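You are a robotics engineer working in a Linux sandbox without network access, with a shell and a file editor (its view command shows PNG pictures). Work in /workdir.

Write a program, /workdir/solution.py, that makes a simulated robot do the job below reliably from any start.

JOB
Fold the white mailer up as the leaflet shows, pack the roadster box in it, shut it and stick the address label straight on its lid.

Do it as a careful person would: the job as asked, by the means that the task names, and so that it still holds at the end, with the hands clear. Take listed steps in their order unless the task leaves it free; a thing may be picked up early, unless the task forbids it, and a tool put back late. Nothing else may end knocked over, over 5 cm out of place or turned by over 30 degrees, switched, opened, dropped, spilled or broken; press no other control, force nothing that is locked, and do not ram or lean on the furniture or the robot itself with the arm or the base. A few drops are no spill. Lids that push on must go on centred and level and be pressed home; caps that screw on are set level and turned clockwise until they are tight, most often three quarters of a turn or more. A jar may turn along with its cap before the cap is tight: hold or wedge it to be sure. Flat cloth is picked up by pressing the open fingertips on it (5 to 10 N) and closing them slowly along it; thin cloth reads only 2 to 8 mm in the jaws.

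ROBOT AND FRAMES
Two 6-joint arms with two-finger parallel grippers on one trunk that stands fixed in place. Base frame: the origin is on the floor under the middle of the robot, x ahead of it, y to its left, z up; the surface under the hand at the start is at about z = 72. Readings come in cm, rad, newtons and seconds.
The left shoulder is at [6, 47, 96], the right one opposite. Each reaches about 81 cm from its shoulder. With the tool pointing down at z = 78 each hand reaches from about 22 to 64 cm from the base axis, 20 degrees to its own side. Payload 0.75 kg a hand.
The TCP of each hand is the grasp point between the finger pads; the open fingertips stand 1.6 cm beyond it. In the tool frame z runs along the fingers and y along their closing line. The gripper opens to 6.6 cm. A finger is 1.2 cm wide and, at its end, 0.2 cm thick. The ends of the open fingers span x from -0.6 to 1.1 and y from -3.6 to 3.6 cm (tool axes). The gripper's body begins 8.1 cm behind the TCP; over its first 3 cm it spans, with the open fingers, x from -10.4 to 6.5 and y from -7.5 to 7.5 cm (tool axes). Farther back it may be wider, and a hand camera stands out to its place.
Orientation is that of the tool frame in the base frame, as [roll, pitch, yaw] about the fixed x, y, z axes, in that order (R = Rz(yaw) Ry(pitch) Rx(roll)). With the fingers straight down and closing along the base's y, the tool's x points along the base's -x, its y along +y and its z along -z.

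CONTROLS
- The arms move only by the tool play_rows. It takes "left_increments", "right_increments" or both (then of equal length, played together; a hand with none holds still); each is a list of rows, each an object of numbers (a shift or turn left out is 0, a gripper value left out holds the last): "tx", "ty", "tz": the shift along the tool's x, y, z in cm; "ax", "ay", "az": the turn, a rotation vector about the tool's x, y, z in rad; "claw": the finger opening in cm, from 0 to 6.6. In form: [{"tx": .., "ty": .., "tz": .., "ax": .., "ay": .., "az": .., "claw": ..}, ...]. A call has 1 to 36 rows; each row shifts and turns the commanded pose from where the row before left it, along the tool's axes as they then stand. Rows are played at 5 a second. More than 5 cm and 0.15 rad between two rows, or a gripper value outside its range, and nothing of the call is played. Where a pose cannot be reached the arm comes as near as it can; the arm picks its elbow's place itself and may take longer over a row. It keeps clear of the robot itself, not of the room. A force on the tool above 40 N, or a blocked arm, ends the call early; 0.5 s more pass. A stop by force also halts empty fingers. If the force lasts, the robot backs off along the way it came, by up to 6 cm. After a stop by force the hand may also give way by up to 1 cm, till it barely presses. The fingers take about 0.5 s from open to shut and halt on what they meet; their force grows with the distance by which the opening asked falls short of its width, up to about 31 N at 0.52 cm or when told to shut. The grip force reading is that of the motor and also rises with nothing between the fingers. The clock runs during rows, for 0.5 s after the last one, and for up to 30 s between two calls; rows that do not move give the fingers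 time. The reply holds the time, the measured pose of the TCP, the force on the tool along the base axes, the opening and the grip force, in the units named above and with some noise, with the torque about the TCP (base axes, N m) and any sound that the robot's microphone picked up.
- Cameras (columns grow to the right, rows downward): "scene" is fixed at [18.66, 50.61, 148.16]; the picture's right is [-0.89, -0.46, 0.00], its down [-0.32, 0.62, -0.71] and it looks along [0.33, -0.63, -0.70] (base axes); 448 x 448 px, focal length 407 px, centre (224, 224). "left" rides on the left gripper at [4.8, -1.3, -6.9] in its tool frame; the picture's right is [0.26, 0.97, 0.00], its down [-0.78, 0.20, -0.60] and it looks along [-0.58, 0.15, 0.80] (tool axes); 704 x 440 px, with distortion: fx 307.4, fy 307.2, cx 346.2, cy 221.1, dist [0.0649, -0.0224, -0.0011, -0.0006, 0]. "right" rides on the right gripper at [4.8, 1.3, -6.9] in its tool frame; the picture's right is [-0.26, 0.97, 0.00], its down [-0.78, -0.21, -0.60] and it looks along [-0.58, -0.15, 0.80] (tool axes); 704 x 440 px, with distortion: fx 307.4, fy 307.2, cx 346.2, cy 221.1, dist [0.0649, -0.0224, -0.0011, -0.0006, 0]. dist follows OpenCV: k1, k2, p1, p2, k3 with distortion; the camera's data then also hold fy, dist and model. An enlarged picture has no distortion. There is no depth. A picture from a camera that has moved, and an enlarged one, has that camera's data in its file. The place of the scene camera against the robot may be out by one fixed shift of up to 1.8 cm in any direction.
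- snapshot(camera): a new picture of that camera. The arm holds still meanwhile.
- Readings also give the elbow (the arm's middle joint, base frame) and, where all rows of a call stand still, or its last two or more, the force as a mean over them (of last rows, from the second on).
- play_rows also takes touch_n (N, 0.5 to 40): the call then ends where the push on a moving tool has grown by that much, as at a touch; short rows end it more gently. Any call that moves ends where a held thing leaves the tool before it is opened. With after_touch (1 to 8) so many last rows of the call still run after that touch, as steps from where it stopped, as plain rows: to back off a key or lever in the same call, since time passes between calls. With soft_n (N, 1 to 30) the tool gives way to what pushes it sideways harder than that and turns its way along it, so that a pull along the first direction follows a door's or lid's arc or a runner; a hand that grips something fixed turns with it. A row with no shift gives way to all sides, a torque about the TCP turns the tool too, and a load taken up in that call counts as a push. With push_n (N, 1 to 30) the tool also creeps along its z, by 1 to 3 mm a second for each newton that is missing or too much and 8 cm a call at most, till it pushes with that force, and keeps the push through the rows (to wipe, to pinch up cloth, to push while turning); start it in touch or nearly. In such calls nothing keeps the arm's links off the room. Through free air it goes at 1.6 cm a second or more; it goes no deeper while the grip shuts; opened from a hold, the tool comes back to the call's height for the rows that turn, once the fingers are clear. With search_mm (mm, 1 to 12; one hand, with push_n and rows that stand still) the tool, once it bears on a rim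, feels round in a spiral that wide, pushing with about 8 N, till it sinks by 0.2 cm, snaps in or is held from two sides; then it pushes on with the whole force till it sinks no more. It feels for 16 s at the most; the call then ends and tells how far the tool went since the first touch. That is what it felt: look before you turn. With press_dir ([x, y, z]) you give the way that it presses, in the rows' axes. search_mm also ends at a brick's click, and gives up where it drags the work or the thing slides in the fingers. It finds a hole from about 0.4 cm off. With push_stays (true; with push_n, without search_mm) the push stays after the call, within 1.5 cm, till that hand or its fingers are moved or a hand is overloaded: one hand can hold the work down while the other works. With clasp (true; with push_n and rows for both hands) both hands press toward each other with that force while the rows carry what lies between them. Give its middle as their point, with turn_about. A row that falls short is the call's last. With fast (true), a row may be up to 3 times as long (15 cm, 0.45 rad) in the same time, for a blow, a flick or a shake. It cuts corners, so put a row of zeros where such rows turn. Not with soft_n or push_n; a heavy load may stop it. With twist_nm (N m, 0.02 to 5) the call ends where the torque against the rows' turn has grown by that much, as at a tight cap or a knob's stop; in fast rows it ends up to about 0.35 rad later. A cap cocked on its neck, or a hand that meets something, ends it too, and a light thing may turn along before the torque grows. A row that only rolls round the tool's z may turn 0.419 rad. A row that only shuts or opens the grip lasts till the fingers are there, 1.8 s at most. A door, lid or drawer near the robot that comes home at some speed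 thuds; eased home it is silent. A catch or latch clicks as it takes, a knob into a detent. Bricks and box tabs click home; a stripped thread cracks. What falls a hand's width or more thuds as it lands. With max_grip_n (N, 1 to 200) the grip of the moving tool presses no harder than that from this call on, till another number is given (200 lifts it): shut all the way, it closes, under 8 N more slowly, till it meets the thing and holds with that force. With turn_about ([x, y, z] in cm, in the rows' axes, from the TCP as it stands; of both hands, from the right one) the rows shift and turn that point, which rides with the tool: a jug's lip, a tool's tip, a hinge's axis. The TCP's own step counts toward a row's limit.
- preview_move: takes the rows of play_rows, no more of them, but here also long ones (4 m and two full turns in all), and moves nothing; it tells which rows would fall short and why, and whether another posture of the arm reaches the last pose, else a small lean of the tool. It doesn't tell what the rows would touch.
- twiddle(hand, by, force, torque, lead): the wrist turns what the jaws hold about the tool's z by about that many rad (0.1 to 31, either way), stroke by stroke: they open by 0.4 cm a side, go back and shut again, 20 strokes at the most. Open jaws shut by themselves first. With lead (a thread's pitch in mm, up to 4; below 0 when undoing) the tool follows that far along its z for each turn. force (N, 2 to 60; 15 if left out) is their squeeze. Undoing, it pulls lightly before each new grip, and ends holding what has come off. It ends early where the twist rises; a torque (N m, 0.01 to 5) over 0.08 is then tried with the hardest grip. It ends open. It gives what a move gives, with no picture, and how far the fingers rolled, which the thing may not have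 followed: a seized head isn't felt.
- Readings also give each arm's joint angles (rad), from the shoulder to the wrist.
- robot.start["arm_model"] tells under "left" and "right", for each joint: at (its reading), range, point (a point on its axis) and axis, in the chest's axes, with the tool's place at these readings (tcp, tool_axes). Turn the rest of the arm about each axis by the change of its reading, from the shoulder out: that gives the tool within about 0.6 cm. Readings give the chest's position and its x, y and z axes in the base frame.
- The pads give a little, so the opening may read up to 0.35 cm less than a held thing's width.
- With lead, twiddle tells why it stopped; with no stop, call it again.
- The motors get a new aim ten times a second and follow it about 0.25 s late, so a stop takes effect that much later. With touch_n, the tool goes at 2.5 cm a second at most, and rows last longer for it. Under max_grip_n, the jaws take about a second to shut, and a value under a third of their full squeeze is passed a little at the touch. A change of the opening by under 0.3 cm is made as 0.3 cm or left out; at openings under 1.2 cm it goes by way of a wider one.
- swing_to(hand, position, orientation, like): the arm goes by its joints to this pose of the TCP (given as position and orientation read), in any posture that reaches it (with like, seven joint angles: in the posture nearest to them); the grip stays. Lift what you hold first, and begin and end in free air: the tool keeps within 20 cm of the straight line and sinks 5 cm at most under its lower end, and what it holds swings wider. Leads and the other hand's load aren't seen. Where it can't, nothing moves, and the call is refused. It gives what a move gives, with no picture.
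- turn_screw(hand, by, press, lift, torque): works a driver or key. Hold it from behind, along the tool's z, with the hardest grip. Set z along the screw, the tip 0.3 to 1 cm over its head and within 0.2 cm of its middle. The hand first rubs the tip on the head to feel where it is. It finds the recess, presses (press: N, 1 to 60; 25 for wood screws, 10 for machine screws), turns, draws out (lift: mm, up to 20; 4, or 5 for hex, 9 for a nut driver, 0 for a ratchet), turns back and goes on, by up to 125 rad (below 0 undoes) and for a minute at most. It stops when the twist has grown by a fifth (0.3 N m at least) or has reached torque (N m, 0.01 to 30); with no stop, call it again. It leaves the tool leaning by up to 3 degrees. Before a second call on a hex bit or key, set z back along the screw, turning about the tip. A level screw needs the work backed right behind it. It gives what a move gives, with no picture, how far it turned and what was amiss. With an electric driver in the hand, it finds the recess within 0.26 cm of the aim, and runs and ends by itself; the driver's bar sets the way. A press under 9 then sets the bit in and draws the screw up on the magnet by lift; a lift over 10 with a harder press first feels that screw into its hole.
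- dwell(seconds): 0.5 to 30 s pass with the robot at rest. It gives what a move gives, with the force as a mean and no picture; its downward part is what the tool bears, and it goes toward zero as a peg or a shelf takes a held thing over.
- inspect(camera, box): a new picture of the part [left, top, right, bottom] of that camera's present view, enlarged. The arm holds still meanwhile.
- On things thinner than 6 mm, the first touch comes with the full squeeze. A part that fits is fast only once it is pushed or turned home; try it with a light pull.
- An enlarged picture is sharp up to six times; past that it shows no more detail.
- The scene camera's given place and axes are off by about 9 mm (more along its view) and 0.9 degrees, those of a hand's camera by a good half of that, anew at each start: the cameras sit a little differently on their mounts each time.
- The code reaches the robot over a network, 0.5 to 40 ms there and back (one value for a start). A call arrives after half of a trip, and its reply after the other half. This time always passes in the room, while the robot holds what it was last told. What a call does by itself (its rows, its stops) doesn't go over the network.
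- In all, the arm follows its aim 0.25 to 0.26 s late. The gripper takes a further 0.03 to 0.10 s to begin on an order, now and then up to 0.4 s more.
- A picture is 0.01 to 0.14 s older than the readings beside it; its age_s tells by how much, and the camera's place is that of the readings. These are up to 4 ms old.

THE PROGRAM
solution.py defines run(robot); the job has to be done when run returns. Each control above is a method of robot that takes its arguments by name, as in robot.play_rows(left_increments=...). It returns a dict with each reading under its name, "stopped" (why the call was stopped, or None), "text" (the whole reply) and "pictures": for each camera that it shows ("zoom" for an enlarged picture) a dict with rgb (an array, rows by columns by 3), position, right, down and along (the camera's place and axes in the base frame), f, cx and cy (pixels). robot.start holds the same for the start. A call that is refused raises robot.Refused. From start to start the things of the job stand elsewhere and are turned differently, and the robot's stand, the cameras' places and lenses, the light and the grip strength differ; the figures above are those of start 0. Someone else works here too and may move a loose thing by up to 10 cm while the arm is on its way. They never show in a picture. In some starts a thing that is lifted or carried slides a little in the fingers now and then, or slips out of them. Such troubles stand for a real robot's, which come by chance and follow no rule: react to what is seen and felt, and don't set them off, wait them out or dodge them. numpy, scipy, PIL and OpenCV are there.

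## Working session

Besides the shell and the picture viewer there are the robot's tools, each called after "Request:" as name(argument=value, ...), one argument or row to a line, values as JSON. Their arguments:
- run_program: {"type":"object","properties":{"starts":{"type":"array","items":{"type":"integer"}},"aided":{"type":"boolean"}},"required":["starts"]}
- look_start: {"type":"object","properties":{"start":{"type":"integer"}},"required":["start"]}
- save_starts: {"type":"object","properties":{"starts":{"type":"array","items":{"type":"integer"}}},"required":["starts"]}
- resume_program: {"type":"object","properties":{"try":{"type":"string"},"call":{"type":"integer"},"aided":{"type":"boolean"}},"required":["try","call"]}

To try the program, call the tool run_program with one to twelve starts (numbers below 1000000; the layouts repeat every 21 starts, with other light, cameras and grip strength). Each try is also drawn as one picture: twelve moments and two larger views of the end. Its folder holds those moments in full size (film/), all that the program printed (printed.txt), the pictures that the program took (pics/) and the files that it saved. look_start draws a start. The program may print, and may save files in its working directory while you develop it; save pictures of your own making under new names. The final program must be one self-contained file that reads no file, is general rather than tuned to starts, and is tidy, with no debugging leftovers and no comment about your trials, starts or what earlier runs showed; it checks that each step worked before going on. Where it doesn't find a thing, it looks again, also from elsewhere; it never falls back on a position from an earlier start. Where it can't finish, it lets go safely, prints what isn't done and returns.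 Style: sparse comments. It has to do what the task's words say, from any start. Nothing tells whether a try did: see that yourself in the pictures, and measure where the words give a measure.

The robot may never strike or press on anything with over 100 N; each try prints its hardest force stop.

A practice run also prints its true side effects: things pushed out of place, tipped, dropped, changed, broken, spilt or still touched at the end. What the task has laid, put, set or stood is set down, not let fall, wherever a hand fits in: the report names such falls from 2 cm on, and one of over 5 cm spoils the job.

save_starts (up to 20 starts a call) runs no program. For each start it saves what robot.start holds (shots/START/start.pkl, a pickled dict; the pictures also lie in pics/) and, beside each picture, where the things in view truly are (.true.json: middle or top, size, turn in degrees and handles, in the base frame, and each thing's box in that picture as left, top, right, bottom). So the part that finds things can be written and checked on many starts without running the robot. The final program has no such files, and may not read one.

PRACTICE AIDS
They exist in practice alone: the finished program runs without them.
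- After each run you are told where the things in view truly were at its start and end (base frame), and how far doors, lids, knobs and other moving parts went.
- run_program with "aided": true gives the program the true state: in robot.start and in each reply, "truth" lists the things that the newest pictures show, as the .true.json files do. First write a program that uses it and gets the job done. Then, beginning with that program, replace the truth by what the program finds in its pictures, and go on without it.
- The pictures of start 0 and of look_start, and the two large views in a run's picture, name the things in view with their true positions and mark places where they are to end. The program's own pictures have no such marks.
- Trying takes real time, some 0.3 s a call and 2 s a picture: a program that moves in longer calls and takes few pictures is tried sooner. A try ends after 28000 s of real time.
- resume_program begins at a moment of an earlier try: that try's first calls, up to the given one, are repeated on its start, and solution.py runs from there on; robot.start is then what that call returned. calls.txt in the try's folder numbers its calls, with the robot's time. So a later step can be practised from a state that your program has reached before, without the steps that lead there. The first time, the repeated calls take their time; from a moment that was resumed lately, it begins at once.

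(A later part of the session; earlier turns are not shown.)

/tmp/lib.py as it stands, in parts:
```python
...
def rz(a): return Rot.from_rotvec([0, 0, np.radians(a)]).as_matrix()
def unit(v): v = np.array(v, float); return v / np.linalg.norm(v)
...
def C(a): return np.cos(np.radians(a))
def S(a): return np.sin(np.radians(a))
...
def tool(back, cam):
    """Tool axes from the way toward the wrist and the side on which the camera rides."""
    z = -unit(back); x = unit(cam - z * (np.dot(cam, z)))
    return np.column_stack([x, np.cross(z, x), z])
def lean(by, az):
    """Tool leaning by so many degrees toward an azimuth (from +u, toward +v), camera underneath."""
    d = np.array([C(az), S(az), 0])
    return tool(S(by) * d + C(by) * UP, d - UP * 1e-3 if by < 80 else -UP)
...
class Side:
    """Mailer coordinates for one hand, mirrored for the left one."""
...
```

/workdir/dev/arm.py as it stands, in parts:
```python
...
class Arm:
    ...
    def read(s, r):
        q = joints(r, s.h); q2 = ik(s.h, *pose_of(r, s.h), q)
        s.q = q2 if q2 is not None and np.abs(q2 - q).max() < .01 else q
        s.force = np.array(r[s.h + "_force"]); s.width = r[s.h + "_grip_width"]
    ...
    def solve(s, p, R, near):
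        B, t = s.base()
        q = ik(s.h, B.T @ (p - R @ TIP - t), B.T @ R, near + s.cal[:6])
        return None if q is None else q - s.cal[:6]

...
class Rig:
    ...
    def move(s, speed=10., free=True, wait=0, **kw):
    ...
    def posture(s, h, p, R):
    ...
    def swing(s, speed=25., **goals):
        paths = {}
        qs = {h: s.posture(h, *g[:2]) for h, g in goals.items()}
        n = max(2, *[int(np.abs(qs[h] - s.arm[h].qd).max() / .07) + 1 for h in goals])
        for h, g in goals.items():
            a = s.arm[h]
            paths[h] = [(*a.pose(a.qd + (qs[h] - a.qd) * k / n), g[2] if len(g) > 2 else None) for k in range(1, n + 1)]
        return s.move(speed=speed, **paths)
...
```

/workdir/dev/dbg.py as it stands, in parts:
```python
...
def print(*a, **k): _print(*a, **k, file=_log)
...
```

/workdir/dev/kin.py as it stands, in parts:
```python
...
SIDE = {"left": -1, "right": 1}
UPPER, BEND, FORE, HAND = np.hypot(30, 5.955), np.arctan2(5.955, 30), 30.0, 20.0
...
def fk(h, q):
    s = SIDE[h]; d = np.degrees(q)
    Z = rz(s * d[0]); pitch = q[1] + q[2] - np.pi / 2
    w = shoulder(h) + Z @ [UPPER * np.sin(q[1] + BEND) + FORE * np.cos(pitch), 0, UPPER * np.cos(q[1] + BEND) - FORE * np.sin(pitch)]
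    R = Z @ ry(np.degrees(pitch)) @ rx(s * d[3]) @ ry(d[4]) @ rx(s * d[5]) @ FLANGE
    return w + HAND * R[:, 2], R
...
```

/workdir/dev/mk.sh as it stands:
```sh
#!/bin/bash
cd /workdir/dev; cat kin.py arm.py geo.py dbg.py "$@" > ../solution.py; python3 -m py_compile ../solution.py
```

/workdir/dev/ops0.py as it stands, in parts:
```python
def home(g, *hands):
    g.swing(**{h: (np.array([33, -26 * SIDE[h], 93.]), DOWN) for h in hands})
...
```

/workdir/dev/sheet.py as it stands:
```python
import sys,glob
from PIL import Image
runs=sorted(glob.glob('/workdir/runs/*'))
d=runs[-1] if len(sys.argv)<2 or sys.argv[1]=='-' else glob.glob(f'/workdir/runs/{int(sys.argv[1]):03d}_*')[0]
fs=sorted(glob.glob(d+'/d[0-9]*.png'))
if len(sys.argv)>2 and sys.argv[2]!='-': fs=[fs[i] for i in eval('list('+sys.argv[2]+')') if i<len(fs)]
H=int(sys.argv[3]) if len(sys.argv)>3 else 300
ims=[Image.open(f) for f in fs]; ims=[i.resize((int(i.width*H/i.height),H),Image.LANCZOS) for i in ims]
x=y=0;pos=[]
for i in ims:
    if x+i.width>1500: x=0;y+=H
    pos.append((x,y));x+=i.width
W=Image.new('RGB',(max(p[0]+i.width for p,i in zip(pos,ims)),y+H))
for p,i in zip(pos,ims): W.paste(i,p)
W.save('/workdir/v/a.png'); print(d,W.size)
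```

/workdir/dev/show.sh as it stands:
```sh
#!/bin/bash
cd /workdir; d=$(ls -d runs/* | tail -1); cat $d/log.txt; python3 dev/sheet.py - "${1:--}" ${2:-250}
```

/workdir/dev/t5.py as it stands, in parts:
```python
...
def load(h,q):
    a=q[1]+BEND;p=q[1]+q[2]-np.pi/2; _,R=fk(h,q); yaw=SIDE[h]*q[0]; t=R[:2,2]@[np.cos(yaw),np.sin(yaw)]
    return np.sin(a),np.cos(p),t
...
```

```bash
cd /workdir; dev/show.sh - 210
```

```text
[0] start:  M=[37.9, -1.5, 72.1] -85.0 t0
[1] held:  M=[37.9, -1.5, 72.1] -85.0 t0
    land [13.87  6.87  0.22] [ 6.7 -8.7  8.4] 6.61
    push [13.27  6.94  0.25] [ 5.6 -1.9 10.8] 5.0
    lift [12.25  6.87  2.58] [ 5.9 -1.7 -0.5] 4.13
[2] pried: RBE=7 M=[37.8, -1.2, 72.1] -84.0 t0
    low [10.91  9.19  0.44] [ 2.9 -5.5  2.7] 6.61
    35 [8.02 9.   1.08] [ 0.9 10.9 -9.4] 6.61
[3] 35: BW=12 RBE=35 M=[37.5, -1.0, 72.1] -83.0 t0
gap 6.8 body z 3.7 q4..6 [ 1.4  0.9 -0.7] [ 1.4  0.9 -0.6]
    95 [7.95 4.86 1.87] [  0.7   9.1 -12. ] 6.61
       holder [-0.6  -0.26  0.68] [ 1.3 -0.6 16.9] 6.61
[4] 95: BW=30 FW=1 LOW=1 RBE=32 M=[35.1, -0.3, 72.1] -90.0 t0
gap 6.1 body z 4.5 q4..6 [ 1.4  0.9 -0.7] [ 1.5  0.9 -0.7]
    115 [7.99 3.63 1.82] [  1.    8.7 -10.3] 6.61
       holder [-0.61 -0.26  0.67] [ 1.  -0.4 16. ] 6.61
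[5] 115: BW=30 FW=1 RBE=31 M=[34.4, 0.0, 72.1] -93.0 t0
gap 5.1 body z 3.9 q4..6 [ 1.5  0.8 -0.8] [ 1.5  0.8 -0.7]
    135 [8.03 2.59 1.57] [ 1.   8.7 -7.7] 6.61
       holder [-0.61 -0.24  0.67] [ 0.8 -0.6 16.3] 6.61
[6] 135: BW=26 FW=1 RBE=30 M=[33.9, 0.3, 72.1] -96.0 t0
gap 4.7 body z 3.4 q4..6 [ 1.5  0.8 -0.8] [ 1.5  0.8 -0.8]
    145 [7.98 2.21 1.25] [ 2.1  6.5 -4.3] 6.61
       holder [-0.6  -0.23  0.67] [ 0.5 -0.4 15.5] 6.61
[7] 145: BW=22 FW=1 RBE=30 M=[33.8, 0.4, 72.1] -97.0 t0
[8] back up: BW=12 FW=1 LOW=1 RBE=37 M=[34.0, 0.8, 72.1] -94.0 t0
[9] free: BW=12 FW=1 LOW=1 RBE=37 M=[34.0, 0.9, 72.2] -94.0 t0
[10] held: BW=12 FW=1 LOW=1 RBE=37 M=[34.0, 0.9, 72.1] -94.0 t0
    land [13.67 -6.81  0.16] [ 8.5 -4.2  8.8] 6.61
    push [13.53 -6.78  0.15] [ 7.4 -2.7 20.6] 5.49
    lift [10.79 -6.63  3.36] [ 0.3 -0.3 -3.3] 2.73
[11] pried: BW=12 FW=1 LOW=1 RBE=37 M=[34.0, 0.9, 72.1] -94.0 t0
    low [15.16 -8.09  0.6 ] [ 2.8 -1.6  2.7] 6.61
    35 [15.13 -8.09  0.6 ] [ 2.2 -1.4  3.6] 6.61
[12] 35: BW=12 FW=1 LOW=1 RBE=37 M=[34.0, 0.9, 72.1] -94.0 t0
gap 0.6 body z 3.7 q4..6 [ 2.3  0.7 -1.3] [ 2.4  0.7 -1.2]
    95 [15.6  -5.11  0.91] [ 1.3 -1.3 -4.1] 6.61
       holder [-2.85  2.55  0.57] [-0.3  0.2 13.2] 2.42
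[13] 95: BW=12 FW=1 LOW=1 RBE=37 M=[34.0, 0.9, 72.1] -94.0 t0
gap 1.0 body z 4.5 q4..6 [ 2.2  0.7 -1.2] [ 2.3  0.7 -1.2]
STOPPED stopped in row 6 (right hand): the force on the tool passed its limit at 40 N (the readings are from after the stop); the commanded pose is now the measured one
     l tip [3.13 1.41 0.58] err [ 0.13  0.11 -0.05] F [-4.1 -1.9  6.7] w 2.42
     r tip [13.87 -4.19  2.88] err [ 8.46  1.51 -3.69] F [ 6.  -3.4 12. ] w 6.51
[14] stop: BW=12 FW=1 LOW=1 RBE=37 RIW=1 RWT=-1 M=[34.0, 0.9, 72.1] -94.0 t0
[15] stop: BW=12 FW=1 LOW=1 RBE=37 RIW=1 RWT=-1 M=[34.0, 0.9, 72.1] -94.0 t0
[16] stop: BW=12 FW=1 LOW=1 RBE=37 RIW=1 RWT=-1 M=[34.0, 0.9, 72.1] -94.0 t0
/workdir/runs/029_start8 (1428, 630)
```

View /workdir/v/a.png

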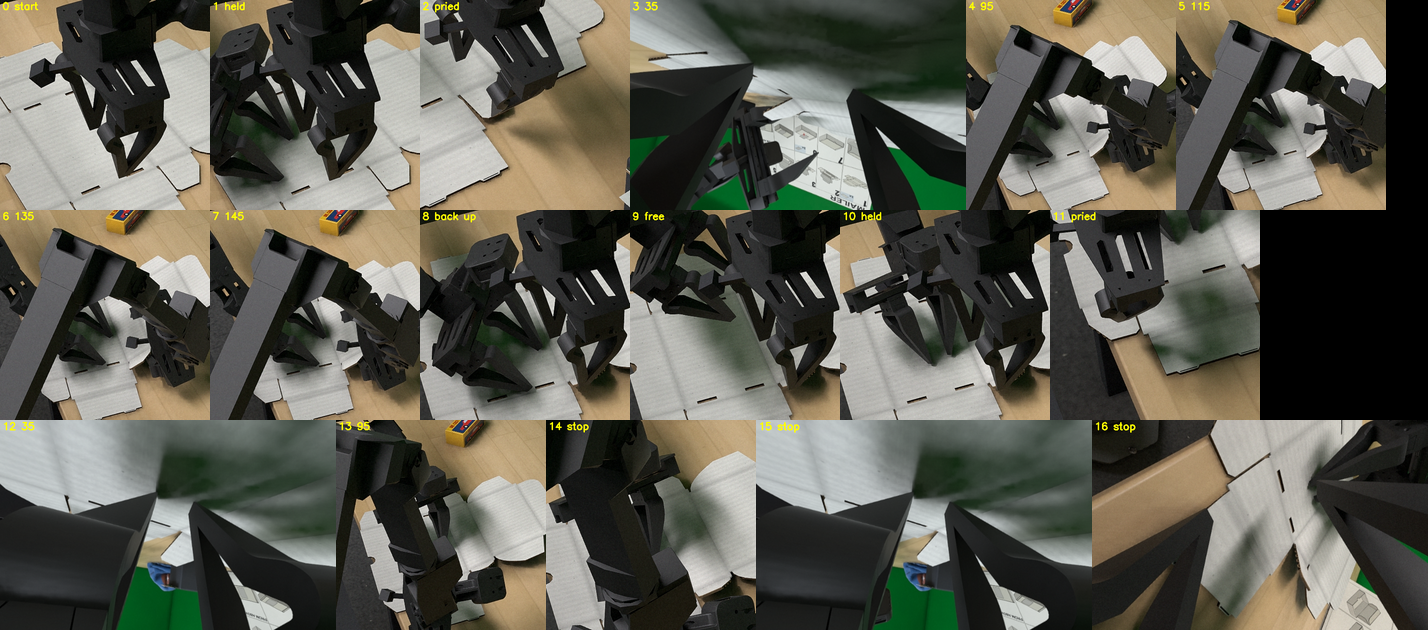

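```bash
cd /workdir; cat > dev/t8.py <<'EOF'
exec(open('/workdir/dev/kin.py').read())
import glob,sys
for h in SIDE:
  print(h)
  for f in sys.argv[1:]:
    for x in pickle.load(open(glob.glob(f'runs/{f}_*/data.pkl')[0],'rb')):
        if x[0]!=h: continue
        _,qc,q,run,qd,F,sp=x[:7]
        print(np.degrees(q).round(0), 'err',np.degrees(q-qc).round(2), 'run',np.degrees(run).round(0), sp, 'miss', (fk(h,q)[0]-fk(h,qd)[0]).round(2))
EOF
python3 dev/t8.py 029
```

```text
left
[ 34.   1. 111.   7.  69.  34.] err [-0.15  1.12 -0.47  0.43  0.03 -0.49] run [-18. -19.  35.   7. -16. -17.] 25.0 miss [ 0.11 -0.12  0.16]
[ 67.  36.  92. -62.  30.  93.] err [-0.09 -0.68  0.49 -0.15  0.49  0.27] run [ 32.  35. -20. -68. -55.  57.] 25.0 miss [-0.12  0.04 -0.05]
[ 67.  49.  90. -82.  28. 116.] err [-0.21 -0.58  0.19  0.49  0.21 -0.81] run [ 33.  48.  -2. -89. -57.  81.] 12 miss [-0.05 -0.19  0.01]
[ 67.  36.  91. -62.  30.  92.] err [ 0.09  1.71  0.21 -0.95 -0.08  0.77] run [ -0. -14.  -0.  23.   2. -27.] 20 miss [-0.01 -0.02 -0.36]
[ 52.  31.  93.  39.  28. -52.] err [ 0.21  1.77 -0.39 -1.09  0.32  0.9 ] run [ -15.  -19.    2.  124.   -2. -171.] 25.0 miss [-0.25 -0.03 -0.25]
[ 52.  43.  93.  60.  19. -74.] err [ 0.02 -0.5  -0.09 -1.61  0.57  1.69] run [   0.   12.   -1.  145.  -11. -193.] 12 miss [ 0.   -0.25  0.32]
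right
[ 39.   1. 111.  -1.  67.  40.] err [ 0.32  1.06 -0.61  0.23  0.54  0.57] run [-13. -13.  31.  -1. -20. -12.] 25.0 miss [-0.06  0.14  0.25]
[37. 38. 79. 14. 55. 25.] err [ 0.15 -0.83  0.63 -0.13  0.41  0.2 ] run [-14.  37. -33.  15. -32. -26.] 25.0 miss [-0.07 -0.19 -0.08]
[37. 47. 80. 17. 45. 21.] err [-0.03 -0.78  0.07  0.08  0.28  0.34] run [  0.  46.  -0.  18. -41. -30.] 12 miss [ 0.16 -0.    0.03]
[38. 45. 80. 16. 48. 23.] err [ 0.26  1.92 -0.43  0.18  0.26  0.1 ] run [-1. -3.  1.  0. -0. -1.] 10.0 miss [-0.28 -0.07 -0.77]
[ 21.  51.  90.  77.  55. -42.] err [ 0.11 -0.68  0.43  0.02  0.39  0.63] run [  1.   8.  -2.  62.  -1. -66.] 10 miss [-0.01  0.21  0.26]
[ 24.  53.  85.  78.  53. -39.] err [ 0.03 -0.73  0.7   0.34  0.39 -0.49] run [ 5. 11. -7. -0. -3.  4.] 4 miss [-0.14  0.08  0.03]
[ 22.  36.  94.  71.  57. -27.] err [ 0.13  1.74  0.55  0.41  0.01 -0.23] run [-10. -14.  -0. -18.   9.   7.] 15 miss [-0.01 -0.15 -0.16]
[ 38.   0. 111.  -1.  67.  39.] err [-0.35  1.09 -0.46  0.77 -0.15 -0.56] run [ 16. -49.  18. -89.  19.  74.] 25.0 miss [ 0.1  -0.    0.43]
[ 59.  20. 112.  10.  35.  55.] err [-0.28 -0.91 -0.46 -0.43  0.77 -0.14] run [ 37.  19.  19.  12. -32.  89.] 25.0 miss [ 0.02 -0.17 -0.04]
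[ 59.  31. 113.  17.  22.  48.] err [ 0.01 -1.04  0.07 -0.63 -0.01  0.64] run [ 37.  30.  -0.  18. -44.  -7.] 12 miss [0.03 0.27 0.13]
[ 59.  28. 113.  15.  25.  50.] err [ 0.25  1.36 -0.3  -0.31 -0.07  0.24] run [-1. -5.  2.  0. -0. -1.] 10.0 miss [-0.13 -0.05 -0.19]
[ 47.  28. 140. 133.  43. -79.] err [  0.11  -8.56   1.72  -4.76 -10.35   6.61] run [   2.   12.   -3.  123.   38. -136.] 10 miss [ 0.42 -0.75  1.77]
[ 48.  32. 139. 138.  43. -79.] err [ -4.35 -10.99   5.76  -7.71  -7.41   3.98] run [  8.  13.  -7. 127.  -3.   2.] 4 miss [ 1.16 -3.85  0.12]
```

```bash
cd /workdir; cat > dev/e7.py <<'EOF'
def go(g, d):
    rng = np.random.default_rng(int(g.robot.start["left_position"][0] * 100))
    home(g, "left", "right")
    for i in range(14):
        goals = {}
        for h in SIDE:
            while True:
                k = rng.integers(3)
                R = [lean(rng.uniform(0, 50), rng.uniform(-50, 30)), tool([C(35), rng.uniform(-.3, .3), S(35)], -V), tool([.3, rng.uniform(-.3, .3), 1], -V)][k]
                p = np.array([rng.uniform(12, 18), rng.uniform(-6, 8), rng.uniform(9, 14)])
                m = Side((rz(-90), np.array([38, 0, 72.])), SIDE[h]); w = m(p, R)
                try:
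                    q = g.posture(h, *w[:2])
                    if abs(q[4]) > .35: break
                except RuntimeError: pass
            goals[h] = w[:2]
        g.swing(**goals)
        for j in range(4):
            step = rng.choice([1., 2.5, 4])
            try: g.move(**{h: [(goals[h][0] + unit(rng.normal(size=3)) * step,)] for h in SIDE}, speed=rng.choice([3, 6, 12]))
            except RuntimeError: pass
        g.move(**{h: [(g.arm[h].goal[0],)] for h in SIDE}, wait=8)
EOF
dev/mk.sh ops0.py e7.py
```

```text
(no output)
```

Request:
run_program(
  starts=[8,3],
)

```text
start 8: the program ran to its end; ended at 163 s after 86 calls; force stops 0; side effects: none; picture: runs/030_start8/film.png
truly, at the start (base frame, cm): white mailer middle [37.9, -1.5, 72.1], turned -85.0 degrees; roadster box middle [53.6, 31.9, 73.7], turned 41.0 degrees; white mailer inside top [38.3, -1.5, 72.3], turned -85.0 degrees; address label middle [52.9, -34.6, 79.5], turned -79.0 degrees; white mailer left outer wall middle [36.9, 9.7, 72.1], turned to -0.0 degrees (shut 90.0, open 0.0); white mailer left wall top middle [36.6, 12.4, 72.1], turned to 0.0 degrees (shut 90.0, open 0.0); white mailer left front ear middle [29.4, 8.5, 72.1], turned to -0.0 degrees (shut 90.0, open 0.0); white mailer left inner wall middle [36.4, 15.1, 72.1], turned to 0.0 degrees (shut 90.0, open 0.0); white mailer left back ear middle [44.4, 9.9, 72.1], turned to 0.0 degrees (shut 90.0, open 0.0); white mailer right front ear middle [31.3, -12.9, 72.1], turned to -0.0 degrees (shut 90.0, open 0.0); white mailer front wall middle [30.3, -2.2, 72.1], turned to 0.0 degrees (shut 90.0, open 0.0); white mailer right outer wall middle [38.9, -12.7, 72.1], turned to -0.0 degrees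 (shut 90.0, open 0.0); white mailer right wall top middle [39.1, -15.4, 72.1], turned to 0.0 degrees (shut 90.0, open 0.0); white mailer right inner wall middle [39.4, -18.1, 72.1], turned to 0.0 degrees (shut 90.0, open 0.0); white mailer back wall middle [45.5, -0.8, 72.1], turned to -0.0 degrees (shut 90.0, open 0.0); white mailer left lid wing middle [52.2, 9.2, 72.1], turned to 0.0 degrees (shut 90.0, open 0.0)
truly, at the end (base frame, cm): white mailer middle [37.9, -1.5, 72.1], turned -85.0 degrees; roadster box middle [53.6, 31.9, 73.7], turned 41.0 degrees; white mailer inside top [38.3, -1.5, 72.3], turned -85.0 degrees; address label middle [52.9, -34.6, 79.5], turned -79.0 degrees; white mailer right outer wall middle [38.9, -12.7, 72.1], turned to -0.0 degrees (shut 90.0, open 0.0); white mailer right wall top middle [39.1, -15.4, 72.1], turned to 0.0 degrees (shut 90.0, open 0.0); white mailer right inner wall middle [39.4, -18.1, 72.1], turned to 0.0 degrees (shut 90.0, open 0.0); white mailer right front ear middle [31.3, -12.9, 72.1], turned to -0.0 degrees (shut 90.0, open 0.0); white mailer right back ear middle [46.3, -11.5, 72.1], turned to 0.0 degrees (shut 90.0, open 0.0); white mailer front wall middle [30.3, -2.2, 72.1], turned to 0.0 degrees (shut 90.0, open 0.0); white mailer back wall middle [45.5, -0.8, 72.1], turned to -0.0 degrees (shut 90.0, open 0.0); white mailer right lid wing middle [53.9, -9.5, 72.1], turned to 0.0 degrees (shut 90.0, open 0.0); white mailer lid middle [53.0, -0.2, 72.1], turned to -0.0 degrees (shut 90.0, open 0.0); white mailer left outer wall middle [36.9, 9.7, 72.1], turned to -0.0 degrees (shut 90.0, open 0.0); white mailer left front ear middle [29.4, 8.5, 72.1], turned to -0.0 degrees (shut 90.0, open 0.0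); white mailer left back ear middle [44.4, 9.9, 72.1], turned to 0.0 degrees (shut 90.0, open 0.0)
truly, parts that move: white mailer left outer wall turns from 90 (shut) to 0 (open) degrees: -0 at the start, -0 to -0 on the way, -0 at the end; white mailer left wall top turns from 90 (shut) to 0 (open) degrees: 0 at the start, 0 to 0 on the way, 0 at the end; white mailer left front ear turns from 90 (shut) to 0 (open) degrees: -0 at the start, -0 to -0 on the way, -0 at the end; white mailer left inner wall turns from 90 (shut) to 0 (open) degrees: 0 at the start, 0 to 0 on the way, 0 at the end; white mailer left back ear turns from 90 (shut) to 0 (open) degrees: 0 at the start, 0 to 0 on the way, 0 at the end; white mailer right front ear turns from 90 (shut) to 0 (open) degrees: -0 at the start, -0 to -0 on the way, -0 at the end; white mailer front wall turns from 90 (shut) to 0 (open) degrees: 0 at the start, 0 to 0 on the way, 0 at the end; white mailer right outer wall turns from 90 (shut) to 0 (open) degrees: -0 at the start, -0 to -0 on the way, -0 at the end

start 3: the program ran to its end; ended at 192 s after 87 calls; force stops 0; side effects: none; picture: runs/030_start3/film.png
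truly, at the start (base frame, cm): white mailer middle [37.0, -5.6, 72.1], turned -107.0 degrees; roadster box middle [53.1, 20.5, 73.7], turned -110.0 degrees; white mailer inside top [37.4, -5.7, 72.3], turned -107.0 degrees; address label middle [51.1, -35.5, 79.5], turned -67.0 degrees; white mailer left wall top middle [41.1, 7.8, 72.1], turned to 0.0 degrees (shut 90.0, open 0.0); white mailer left inner wall middle [41.9, 10.3, 72.1], turned to 0.0 degrees (shut 90.0, open 0.0); white mailer left outer wall middle [40.3, 5.1, 72.1], turned to -0.0 degrees (shut 90.0, open 0.0); white mailer left front ear middle [33.0, 6.9, 72.1], turned to -0.0 degrees (shut 90.0, open 0.0); white mailer left back ear middle [47.3, 2.4, 72.1], turned to 0.0 degrees (shut 90.0, open 0.0); white mailer front wall middle [29.7, -3.4, 72.1], turned to 0.0 degrees (shut 90.0, open 0.0); white mailer left lid wing middle [54.3, -1.1, 72.1], turned to 0.0 degrees (shut 90.0, open 0.0); white mailer back wall middle [44.3, -7.9, 72.1], turned to -0.0 degrees (shut 90.0, open 0.0); white mailer right back ear middle [41.0, -18.1, 72.1], turned to 0.0 degrees (shut 90.0, open 0.0); white mailer right wall top middle [32.9, -19.0, 72.1], turned to 0.0 degrees (shut 90.0, open 0.0); white mailer right outer wall middle [33.7, -16.4, 72.1], turned to -0.0 degrees (shut 90.0, open 0.0); white mailer right inner wall middle [32.1, -21.5, 72.1], turned to 0.0 degrees (shut 90.0, open 0.0)
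truly, at the end (base frame, cm): white mailer middle [37.0, -5.6, 72.1], turned -107.0 degrees; roadster box middle [53.1, 20.5, 73.7], turned -110.0 degrees; white mailer inside top [37.4, -5.7, 72.3], turned -107.0 degrees; address label middle [51.1, -35.5, 79.5], turned -67.0 degrees; white mailer right back ear middle [41.0, -18.1, 72.1], turned to 0.0 degrees (shut 90.0, open 0.0); white mailer right outer wall middle [33.7, -16.4, 72.1], turned to -0.0 degrees (shut 90.0, open 0.0); white mailer right wall top middle [32.9, -19.0, 72.1], turned to 0.0 degrees (shut 90.0, open 0.0); white mailer back wall middle [44.3, -7.9, 72.1], turned to -0.0 degrees (shut 90.0, open 0.0); white mailer right lid wing middle [48.8, -19.1, 72.1], turned to 0.0 degrees (shut 90.0, open 0.0); white mailer left front ear middle [33.0, 6.9, 72.1], turned to -0.0 degrees (shut 90.0, open 0.0); white mailer right inner wall middle [32.1, -21.5, 72.1], turned to 0.0 degrees (shut 90.0, open 0.0); white mailer left inner wall middle [41.9, 10.3, 72.1], turned to 0.0 degrees (shut 90.0, open 0.0); white mailer left wall top middle [41.1, 7.8, 72.1], turned to 0.0 degrees (shut 90.0, open 0.0); white mailer lid middle [51.5, -10.1, 72.1], turned to -0.0 degrees (shut 90.0, open 0.0); white mailer left outer wall middle [40.3, 5.1, 72.1], turned to -0.0 degrees (shut 90.0, open 0.0); white mailer right front ear middle [26.6, -13.7, 72.1], turned to -0.0 degrees (shut 90.0, open 0.0)
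truly, parts that move: white mailer left wall top turns from 90 (shut) to 0 (open) degrees: 0 at the start, 0 to 0 on the way, 0 at the end; white mailer left inner wall turns from 90 (shut) to 0 (open) degrees: 0 at the start, 0 to 0 on the way, 0 at the end; white mailer left outer wall turns from 90 (shut) to 0 (open) degrees: -0 at the start, -0 to -0 on the way, -0 at the end; white mailer left front ear turns from 90 (shut) to 0 (open) degrees: -0 at the start, -0 to -0 on the way, -0 at the end; white mailer left back ear turns from 90 (shut) to 0 (open) degrees: 0 at the start, 0 to 0 on the way, 0 at the end; white mailer front wall turns from 90 (shut) to 0 (open) degrees: 0 at the start, 0 to 0 on the way, 0 at the end; white mailer left lid wing turns from 90 (shut) to 0 (open) degrees: 0 at the start, 0 to 0 on the way, 0 at the end; white mailer back wall turns from 90 (shut) to 0 (open) degrees: -0 at the start, -0 to -0 on the way, -0 at the end
```

```bash
cd /workdir; cat > dev/t8.py <<'EOF'
exec(open('/workdir/dev/kin.py').read())
import glob,sys
def weight(h,q):
    def height(q):
        p,R=fk(h,q); w=p-HAND*R[:,2]; e=96+UPPER*np.cos(q[1]+BEND)
        return (.75*e+.4*w[2]+.9*(p-R[:,2]*13-R[:,0]*1.0)[2])*.0981
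    return np.array([(height(q+d)-height(q))/1e-4 for d in np.eye(6)*1e-4])
for f in sorted(glob.glob('runs/030_*/data.pkl')):
  D=pickle.load(open(f,'rb'))
  for h in SIDE:
    X=[x for x in D if x[0]==h]
    miss=np.array([fk(h,x[2])[0]-fk(h,x[4])[0] for x in X]); print(f,h,'miss rms',np.sqrt((miss**2).mean(0)), np.abs(miss).max(0))
    E=np.degrees([x[2]-x[1] for x in X]); Rn=np.degrees([x[3] for x in X]); G=np.array([weight(h,x[2]) for x in X])
    print('  creep', np.degrees([X[i][2]-X[i-1][2] for i in range(1,len(X)) if np.allclose(X[i][4],X[i-1][4],atol=1e-6)]).std(0))
    for j in range(6):
        k=np.abs(Rn[:,j])>1
        s=np.sign(Rn[k,j]); A=np.c_[np.ones(k.sum()),G[k,j],-s,-s*np.abs(G[k,j])]
        c=np.linalg.solve(A.T@A+np.diag([.01,.01,.01,.01]),A.T@E[k,j]); print('  ',j+1,k.sum(),c,'res %.2f'%(E[k,j]-A@c).std(),'G',G[k,j].min().round(1),G[k,j].max().round(1))
D=pickle.load(open('runs/030_start8/data.pkl','rb'))
for x in [x for x in D if x[0]=='right'][1:20]:
    print(np.degrees(x[2]).round(0), 'err',np.degrees(x[2]-x[1]).round(2), 'run',np.degrees(x[3]).round(0), x[6], (fk('right',x[2])[0]-fk('right',x[4])[0]).round(2))
EOF
python3 dev/t8.py
```

```text
runs/030_start3/data.pkl left miss rms [0.14 0.11 0.22] [0.36 0.32 0.99]
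  creep [0.07 0.1  0.15 0.14 0.17 0.13]
   1 78 [0.08 0.   0.16 0.  ] res 0.17 G -0.0 0.0
   2 72 [-0.01 -0.05  0.36  0.11] res 0.17 G -7.0 -4.7
   3 72 [-0.65 -0.16  0.44  0.03] res 0.21 G -3.6 -1.6
   4 69 [ 0.31 -0.22  0.    1.12] res 0.38 G -0.0 0.2
   5 72 [ 0.04  0.41  0.43 -0.72] res 0.24 G -0.5 0.5
   6 77 [-0.42 -7.42  0.08  2.32] res 0.39 G -0.1 -0.0
runs/030_start3/data.pkl right miss rms [0.12 0.09 0.21] [0.3  0.3  1.07]
  creep [0.06 0.12 0.14 0.19 0.08 0.09]
   1 65 [ 0.16 -0.    0.19  0.  ] res 0.11 G -0.0 0.0
   2 75 [-0.58 -0.15  0.34  0.11] res 0.15 G -8.5 -4.9
   3 74 [0.13 0.06 0.26 0.05] res 0.23 G -3.7 -2.2
   4 71 [-0.03  0.84  0.07  0.25] res 0.30 G 0.0 0.4
   5 67 [ 0.22 -0.01  0.17  0.27] res 0.17 G -0.3 0.4
   6 80 [ 0.15 -0.72  0.2   0.5 ] res 0.31 G -0.1 0.0
runs/030_start8/data.pkl left miss rms [ 5.04 22.9   6.92] [15.5  44.79 14.03]
  creep [0.09 0.14 0.2  0.17 0.08 0.18]
   1 77 [-0.91  0.    3.6   0.  ] res 8.30 G -0.0 0.0
   2 79 [-71.09 -10.1    6.12  -0.28] res 8.93 G -8.2 -1.8
   3 81 [ 53.86  18.   -15.19   5.64] res 19.31 G -3.7 -1.4
   4 60 [  48.76 -324.8    -6.73   35.43] res 34.73 G -0.4 0.2
   5 75 [ 34.17 545.11   8.63  -2.63] res 71.84 G -0.6 0.0
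   6 80 [  -70.07 -1221.76    19.5   -245.03] res 50.40 G -0.0 0.1
runs/030_start8/data.pkl right miss rms [5.59 3.04 2.84] [14.83 10.76  8.83]
  creep [0.04 0.11 0.22 0.16 0.17 0.11]
   1 74 [ 7.48 -0.   -0.48 -0.  ] res 10.46 G -0.0 0.0
   2 76 [-46.76  -7.65   4.38  -0.13] res 7.38 G -7.8 -4.9
   3 80 [-3.85  0.85 -5.4   2.67] res 10.62 G -3.7 -2.0
   4 72 [ -5.02 -44.46   2.2   -6.36] res 24.50 G -0.1 0.3
   5 69 [ 5.72 -5.96  2.2  -6.57] res 13.85 G -0.3 0.4
   6 79 [ 32.57 343.28   0.15  20.57] res 27.99 G -0.1 -0.0
[36. 28. 94. 15. 46. 28.] err [ 0.19 -0.71  0.41 -0.15  0.68  0.26] run [-15.  27. -18.  16. -41. -23.] 25.0 [-0.11 -0.15 -0.1 ]
[37. 28. 94. 14. 46. 29.] err [-0.26  1.68  0.56  0.64 -0.15 -0.7 ] run [  1.  -1. -18.  -0.   1.   1.] 3 [-0.1  -0.11 -0.57]
[36. 29. 85. 13. 53. 30.] err [ 0.16 -0.64  0.47  0.41 -0.03 -0.43] run [ -1.   2. -27.  -2.   8.   2.] 12 [0.03 0.09 0.19]
[ 38.  22. 103.  15.  41.  29.] err [-0.15  1.52 -0.59 -0.07  0.44  0.51] run [  2.  -7.  19.   2. -12.  -2.] 6 [0.08 0.14 0.08]
[39. 22. 97. 13. 48. 32.] err [-0.09 -0.67  0.38  0.01 -0.22  0.05] run [ 3.  0. -7. -2.  6.  3.] 3 [0.04 0.05 0.08]
[39. 22. 96. 13. 47. 32.] err [-0.04 -0.69  0.32 -0.1  -0.26  0.15] run [ 3.  0. -7. -2.  6.  3.] 10.0 [0.06 0.09 0.12]
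[ 26.  32. 115.  96.  42. -53.] err [ 0.24 -0.88 -0.4  -0.26  0.37  0.48] run [-13.  11.  18.  83.  -5. -85.] 25.0 [-0.04 -0.04  0.14]
[ 22.  36. 107.  89.  45. -48.] err [ 0.25 -0.67  0.51  0.47  0.03 -0.43] run [-17.  15.  -7.  -7.   2.   5.] 3 [-0.06  0.06 -0.04]
[ 27.  28. 117.  95.  42. -50.] err [-0.19  1.47 -0.59 -0.42  0.45  0.6 ] run [ 5. -8. 10.  6. -3. -2.] 12 [ 0.13 -0.06  0.03]
[ 31.  36. 110.  99.  39. -52.] err [-0.1  -0.62  0.36  0.06  0.44  0.18] run [ 9.  8. -7. 10. -5. -4.] 3 [ 0.05  0.06 -0.01]
[ 26.  28. 120.  97.  43. -54.] err [ 0.39  1.57 -0.61  0.43 -0.02  0.54] run [-5. -8. 10. -2.  3. -7.] 12 [-0.08  0.11 -0.02]
[ 26.  28. 120.  97.  43. -54.] err [ 0.37  1.35 -0.35  0.35 -0.1   0.56] run [-5. -8. 10. -2.  3. -7.] 10.0 [-0.17  0.03  0.01]
[ 22.  30. 113.  70.  60. -36.] err [ 0.16 -0.7   0.48  0.49 -0.01 -0.57] run [ -9.   2.  -7. -29.  21.  19.] 25.0 [ 0.1  -0.09  0.04]
[ 20.  30. 113.  70.  61. -37.] err [ 0.27 -0.65 -0.54  0.47  0.06  0.01] run [-10.   2.   1. -30.  21.  -1.] 12 [ 0.08 -0.01  0.04]
[ 19.  36. 109.  70.  61. -40.] err [ 0.25 -0.76  0.48  0.21  0.51  0.12] run [-12.   8.  -4.   0.  -0.  -4.] 6 [ 0.04 -0.01  0.12]
[ 24.  29. 110.  70.  60. -31.] err [-0.27  1.38  0.67  0.62  0.43 -0.3 ] run [ 5. -7. -0. -0. -1.  9.] 12 [ 0.03 -0.12 -0.07]
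[ 26.  29. 109.  70.  60. -28.] err [-0.25  1.65  0.16 -0.18  0.75  0.13] run [ 7. -8. -1.  0. -2. 11.] 6 [ 0.03  0.03 -0.06]
[ 26.  29. 109.  70.  60. -28.] err [-0.25  1.61  0.02 -0.16  0.76  0.13] run [ 7. -8. -1.  0. -2. 11.] 10.0 [0.11 0.07 0.03]
[ 21.  30. 114.  92.  43. -52.] err [ 0.13 -0.58 -0.44  0.08  0.84  0.29] run [ -6.   2.   5.  22. -18. -23.] 25.0 [0.03 0.   0.02]
```

```bash
cd /workdir; cat > dev/t9.py <<'EOF'
exec(open('/workdir/dev/kin.py').read())
D=pickle.load(open('runs/030_start8/data.pkl','rb'))
for h in SIDE:
  X=[x for x in D if x[0]==h]
  for i,x in enumerate(X):
    if np.linalg.norm(fk(h,x[2])[0]-fk(h,x[4])[0])>1.5:
      for x in X[i-2:i+3]: print(h,i,np.degrees(x[2]).round(0), 'qd',np.degrees(x[4]).round(0), fk(h,x[2])[0], fk(h,x[4])[0],x[6])
      break
EOF
python3 dev/t9.py; python3 - <<'EOF'
import pickle
s=pickle.load(open('/workdir/shots/8/start.pkl','rb'))
for j in s['arm_model']['right']['joints'] if 'joints' in s['arm_model']['right'] else [s['arm_model']['right']]: print(j)
EOF
```

```text
left 37 [ 35.  28.  97.  13.  49. -36.] qd [ 35.  28.  97.  12.  49. -36.] [42.04 17.83 82.68] [41.9  17.88 82.62] 12
left 37 [ 35.  28.  97.  13.  49. -36.] qd [ 35.  28.  97.  12.  49. -36.] [42.   17.88 82.69] [41.9  17.88 82.62] 10.0
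left 37 [ 32.  24. 116. -12.   1.  33.] qd [ 29.  21. 131. -54. -38. 108.] [48.11 20.97 82.45] [39.94 17.18 84.94] 25.0
left 37 [ 31.  23. 108.  -7.  12.  30.] qd [ 27.  21. 124. -65. -36. 119.] [50.85 20.66 85.4 ] [43.33 16.3  86.93] 3
left 37 [ 35.  16. 125. -50.   6.  78.] qd [ 32.  13. 135. -55. -34. 112.] [43.11 22.58 83.54] [37.33 16.42 87.97] 12
right 37 [ 43.  19. 114.  13.  30.  34.] qd [ 43.  19. 114.  13.  30.  34.] [ 36.32 -15.59  83.05] [ 36.42 -15.62  82.92] 12
right 37 [ 43.  19. 114.  13.  30.  34.] qd [ 43.  19. 114.  13.  30.  34.] [ 36.28 -15.63  82.92] [ 36.42 -15.62  82.92] 10.0
right 37 [ 33.  25. 117.  57.  39. -14.] qd [ 26.  29. 120.  90.  47. -49.] [ 33.97 -15.81  80.75] [ 37.59 -15.09  82.2 ] 25.0
right 37 [ 36.  20. 126.  66.  34. -21.] qd [ 29.  23. 128.  95.  45. -54.] [ 30.53 -15.98  81.28] [ 33.68 -15.21  83.15] 3
right 37 [ 26.  33. 116.  70.  39. -30.] qd [ 26.  36. 112.  89.  47. -50.] [ 37.64 -18.21  76.54] [ 40.36 -14.31  79.43] 12
{'at': [0.8964, 0.24592, 0.0, 1.39591, -0.00017, 1.51146, 0.89396], 'range': [[-3.05433, 3.05433], [-1.81514, 1.22173], [0.0, 0.0], [0.03491, 3.10669], [-3.05433, 3.05433], [-1.8326, 2.19911], [-3.05433, 3.05433]], 'point': [[6.0, -47.0, -4.81], [6.0, -47.0, 0.0], [6.0, -47.0, 0.0], [14.17, -36.78, 27.65], [26.62, -21.2, 26.23], [32.85, -13.41, 25.52], [32.77, -13.5, 15.05]], 'axis': [[0.0, 0.0, 1.0], [-0.7811, 0.6244, 0.0], [0.0, 0.0, 0.0], [-0.7811, 0.6244, 0.0], [0.6228, 0.7792, -0.0709], [-0.7811, 0.6244, -0.0001], [-0.0072, -0.0092, -0.9999]], 'slides': [False, False, False, False, False, False, False], 'tcp': [32.71, -13.59, 5.55], 'tool_axes': [[-1.0, -0.0017, 0.0064], [-0.0017, 1.0, -0.0092], [-0.0064, -0.0092, -0.9999]]}
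```

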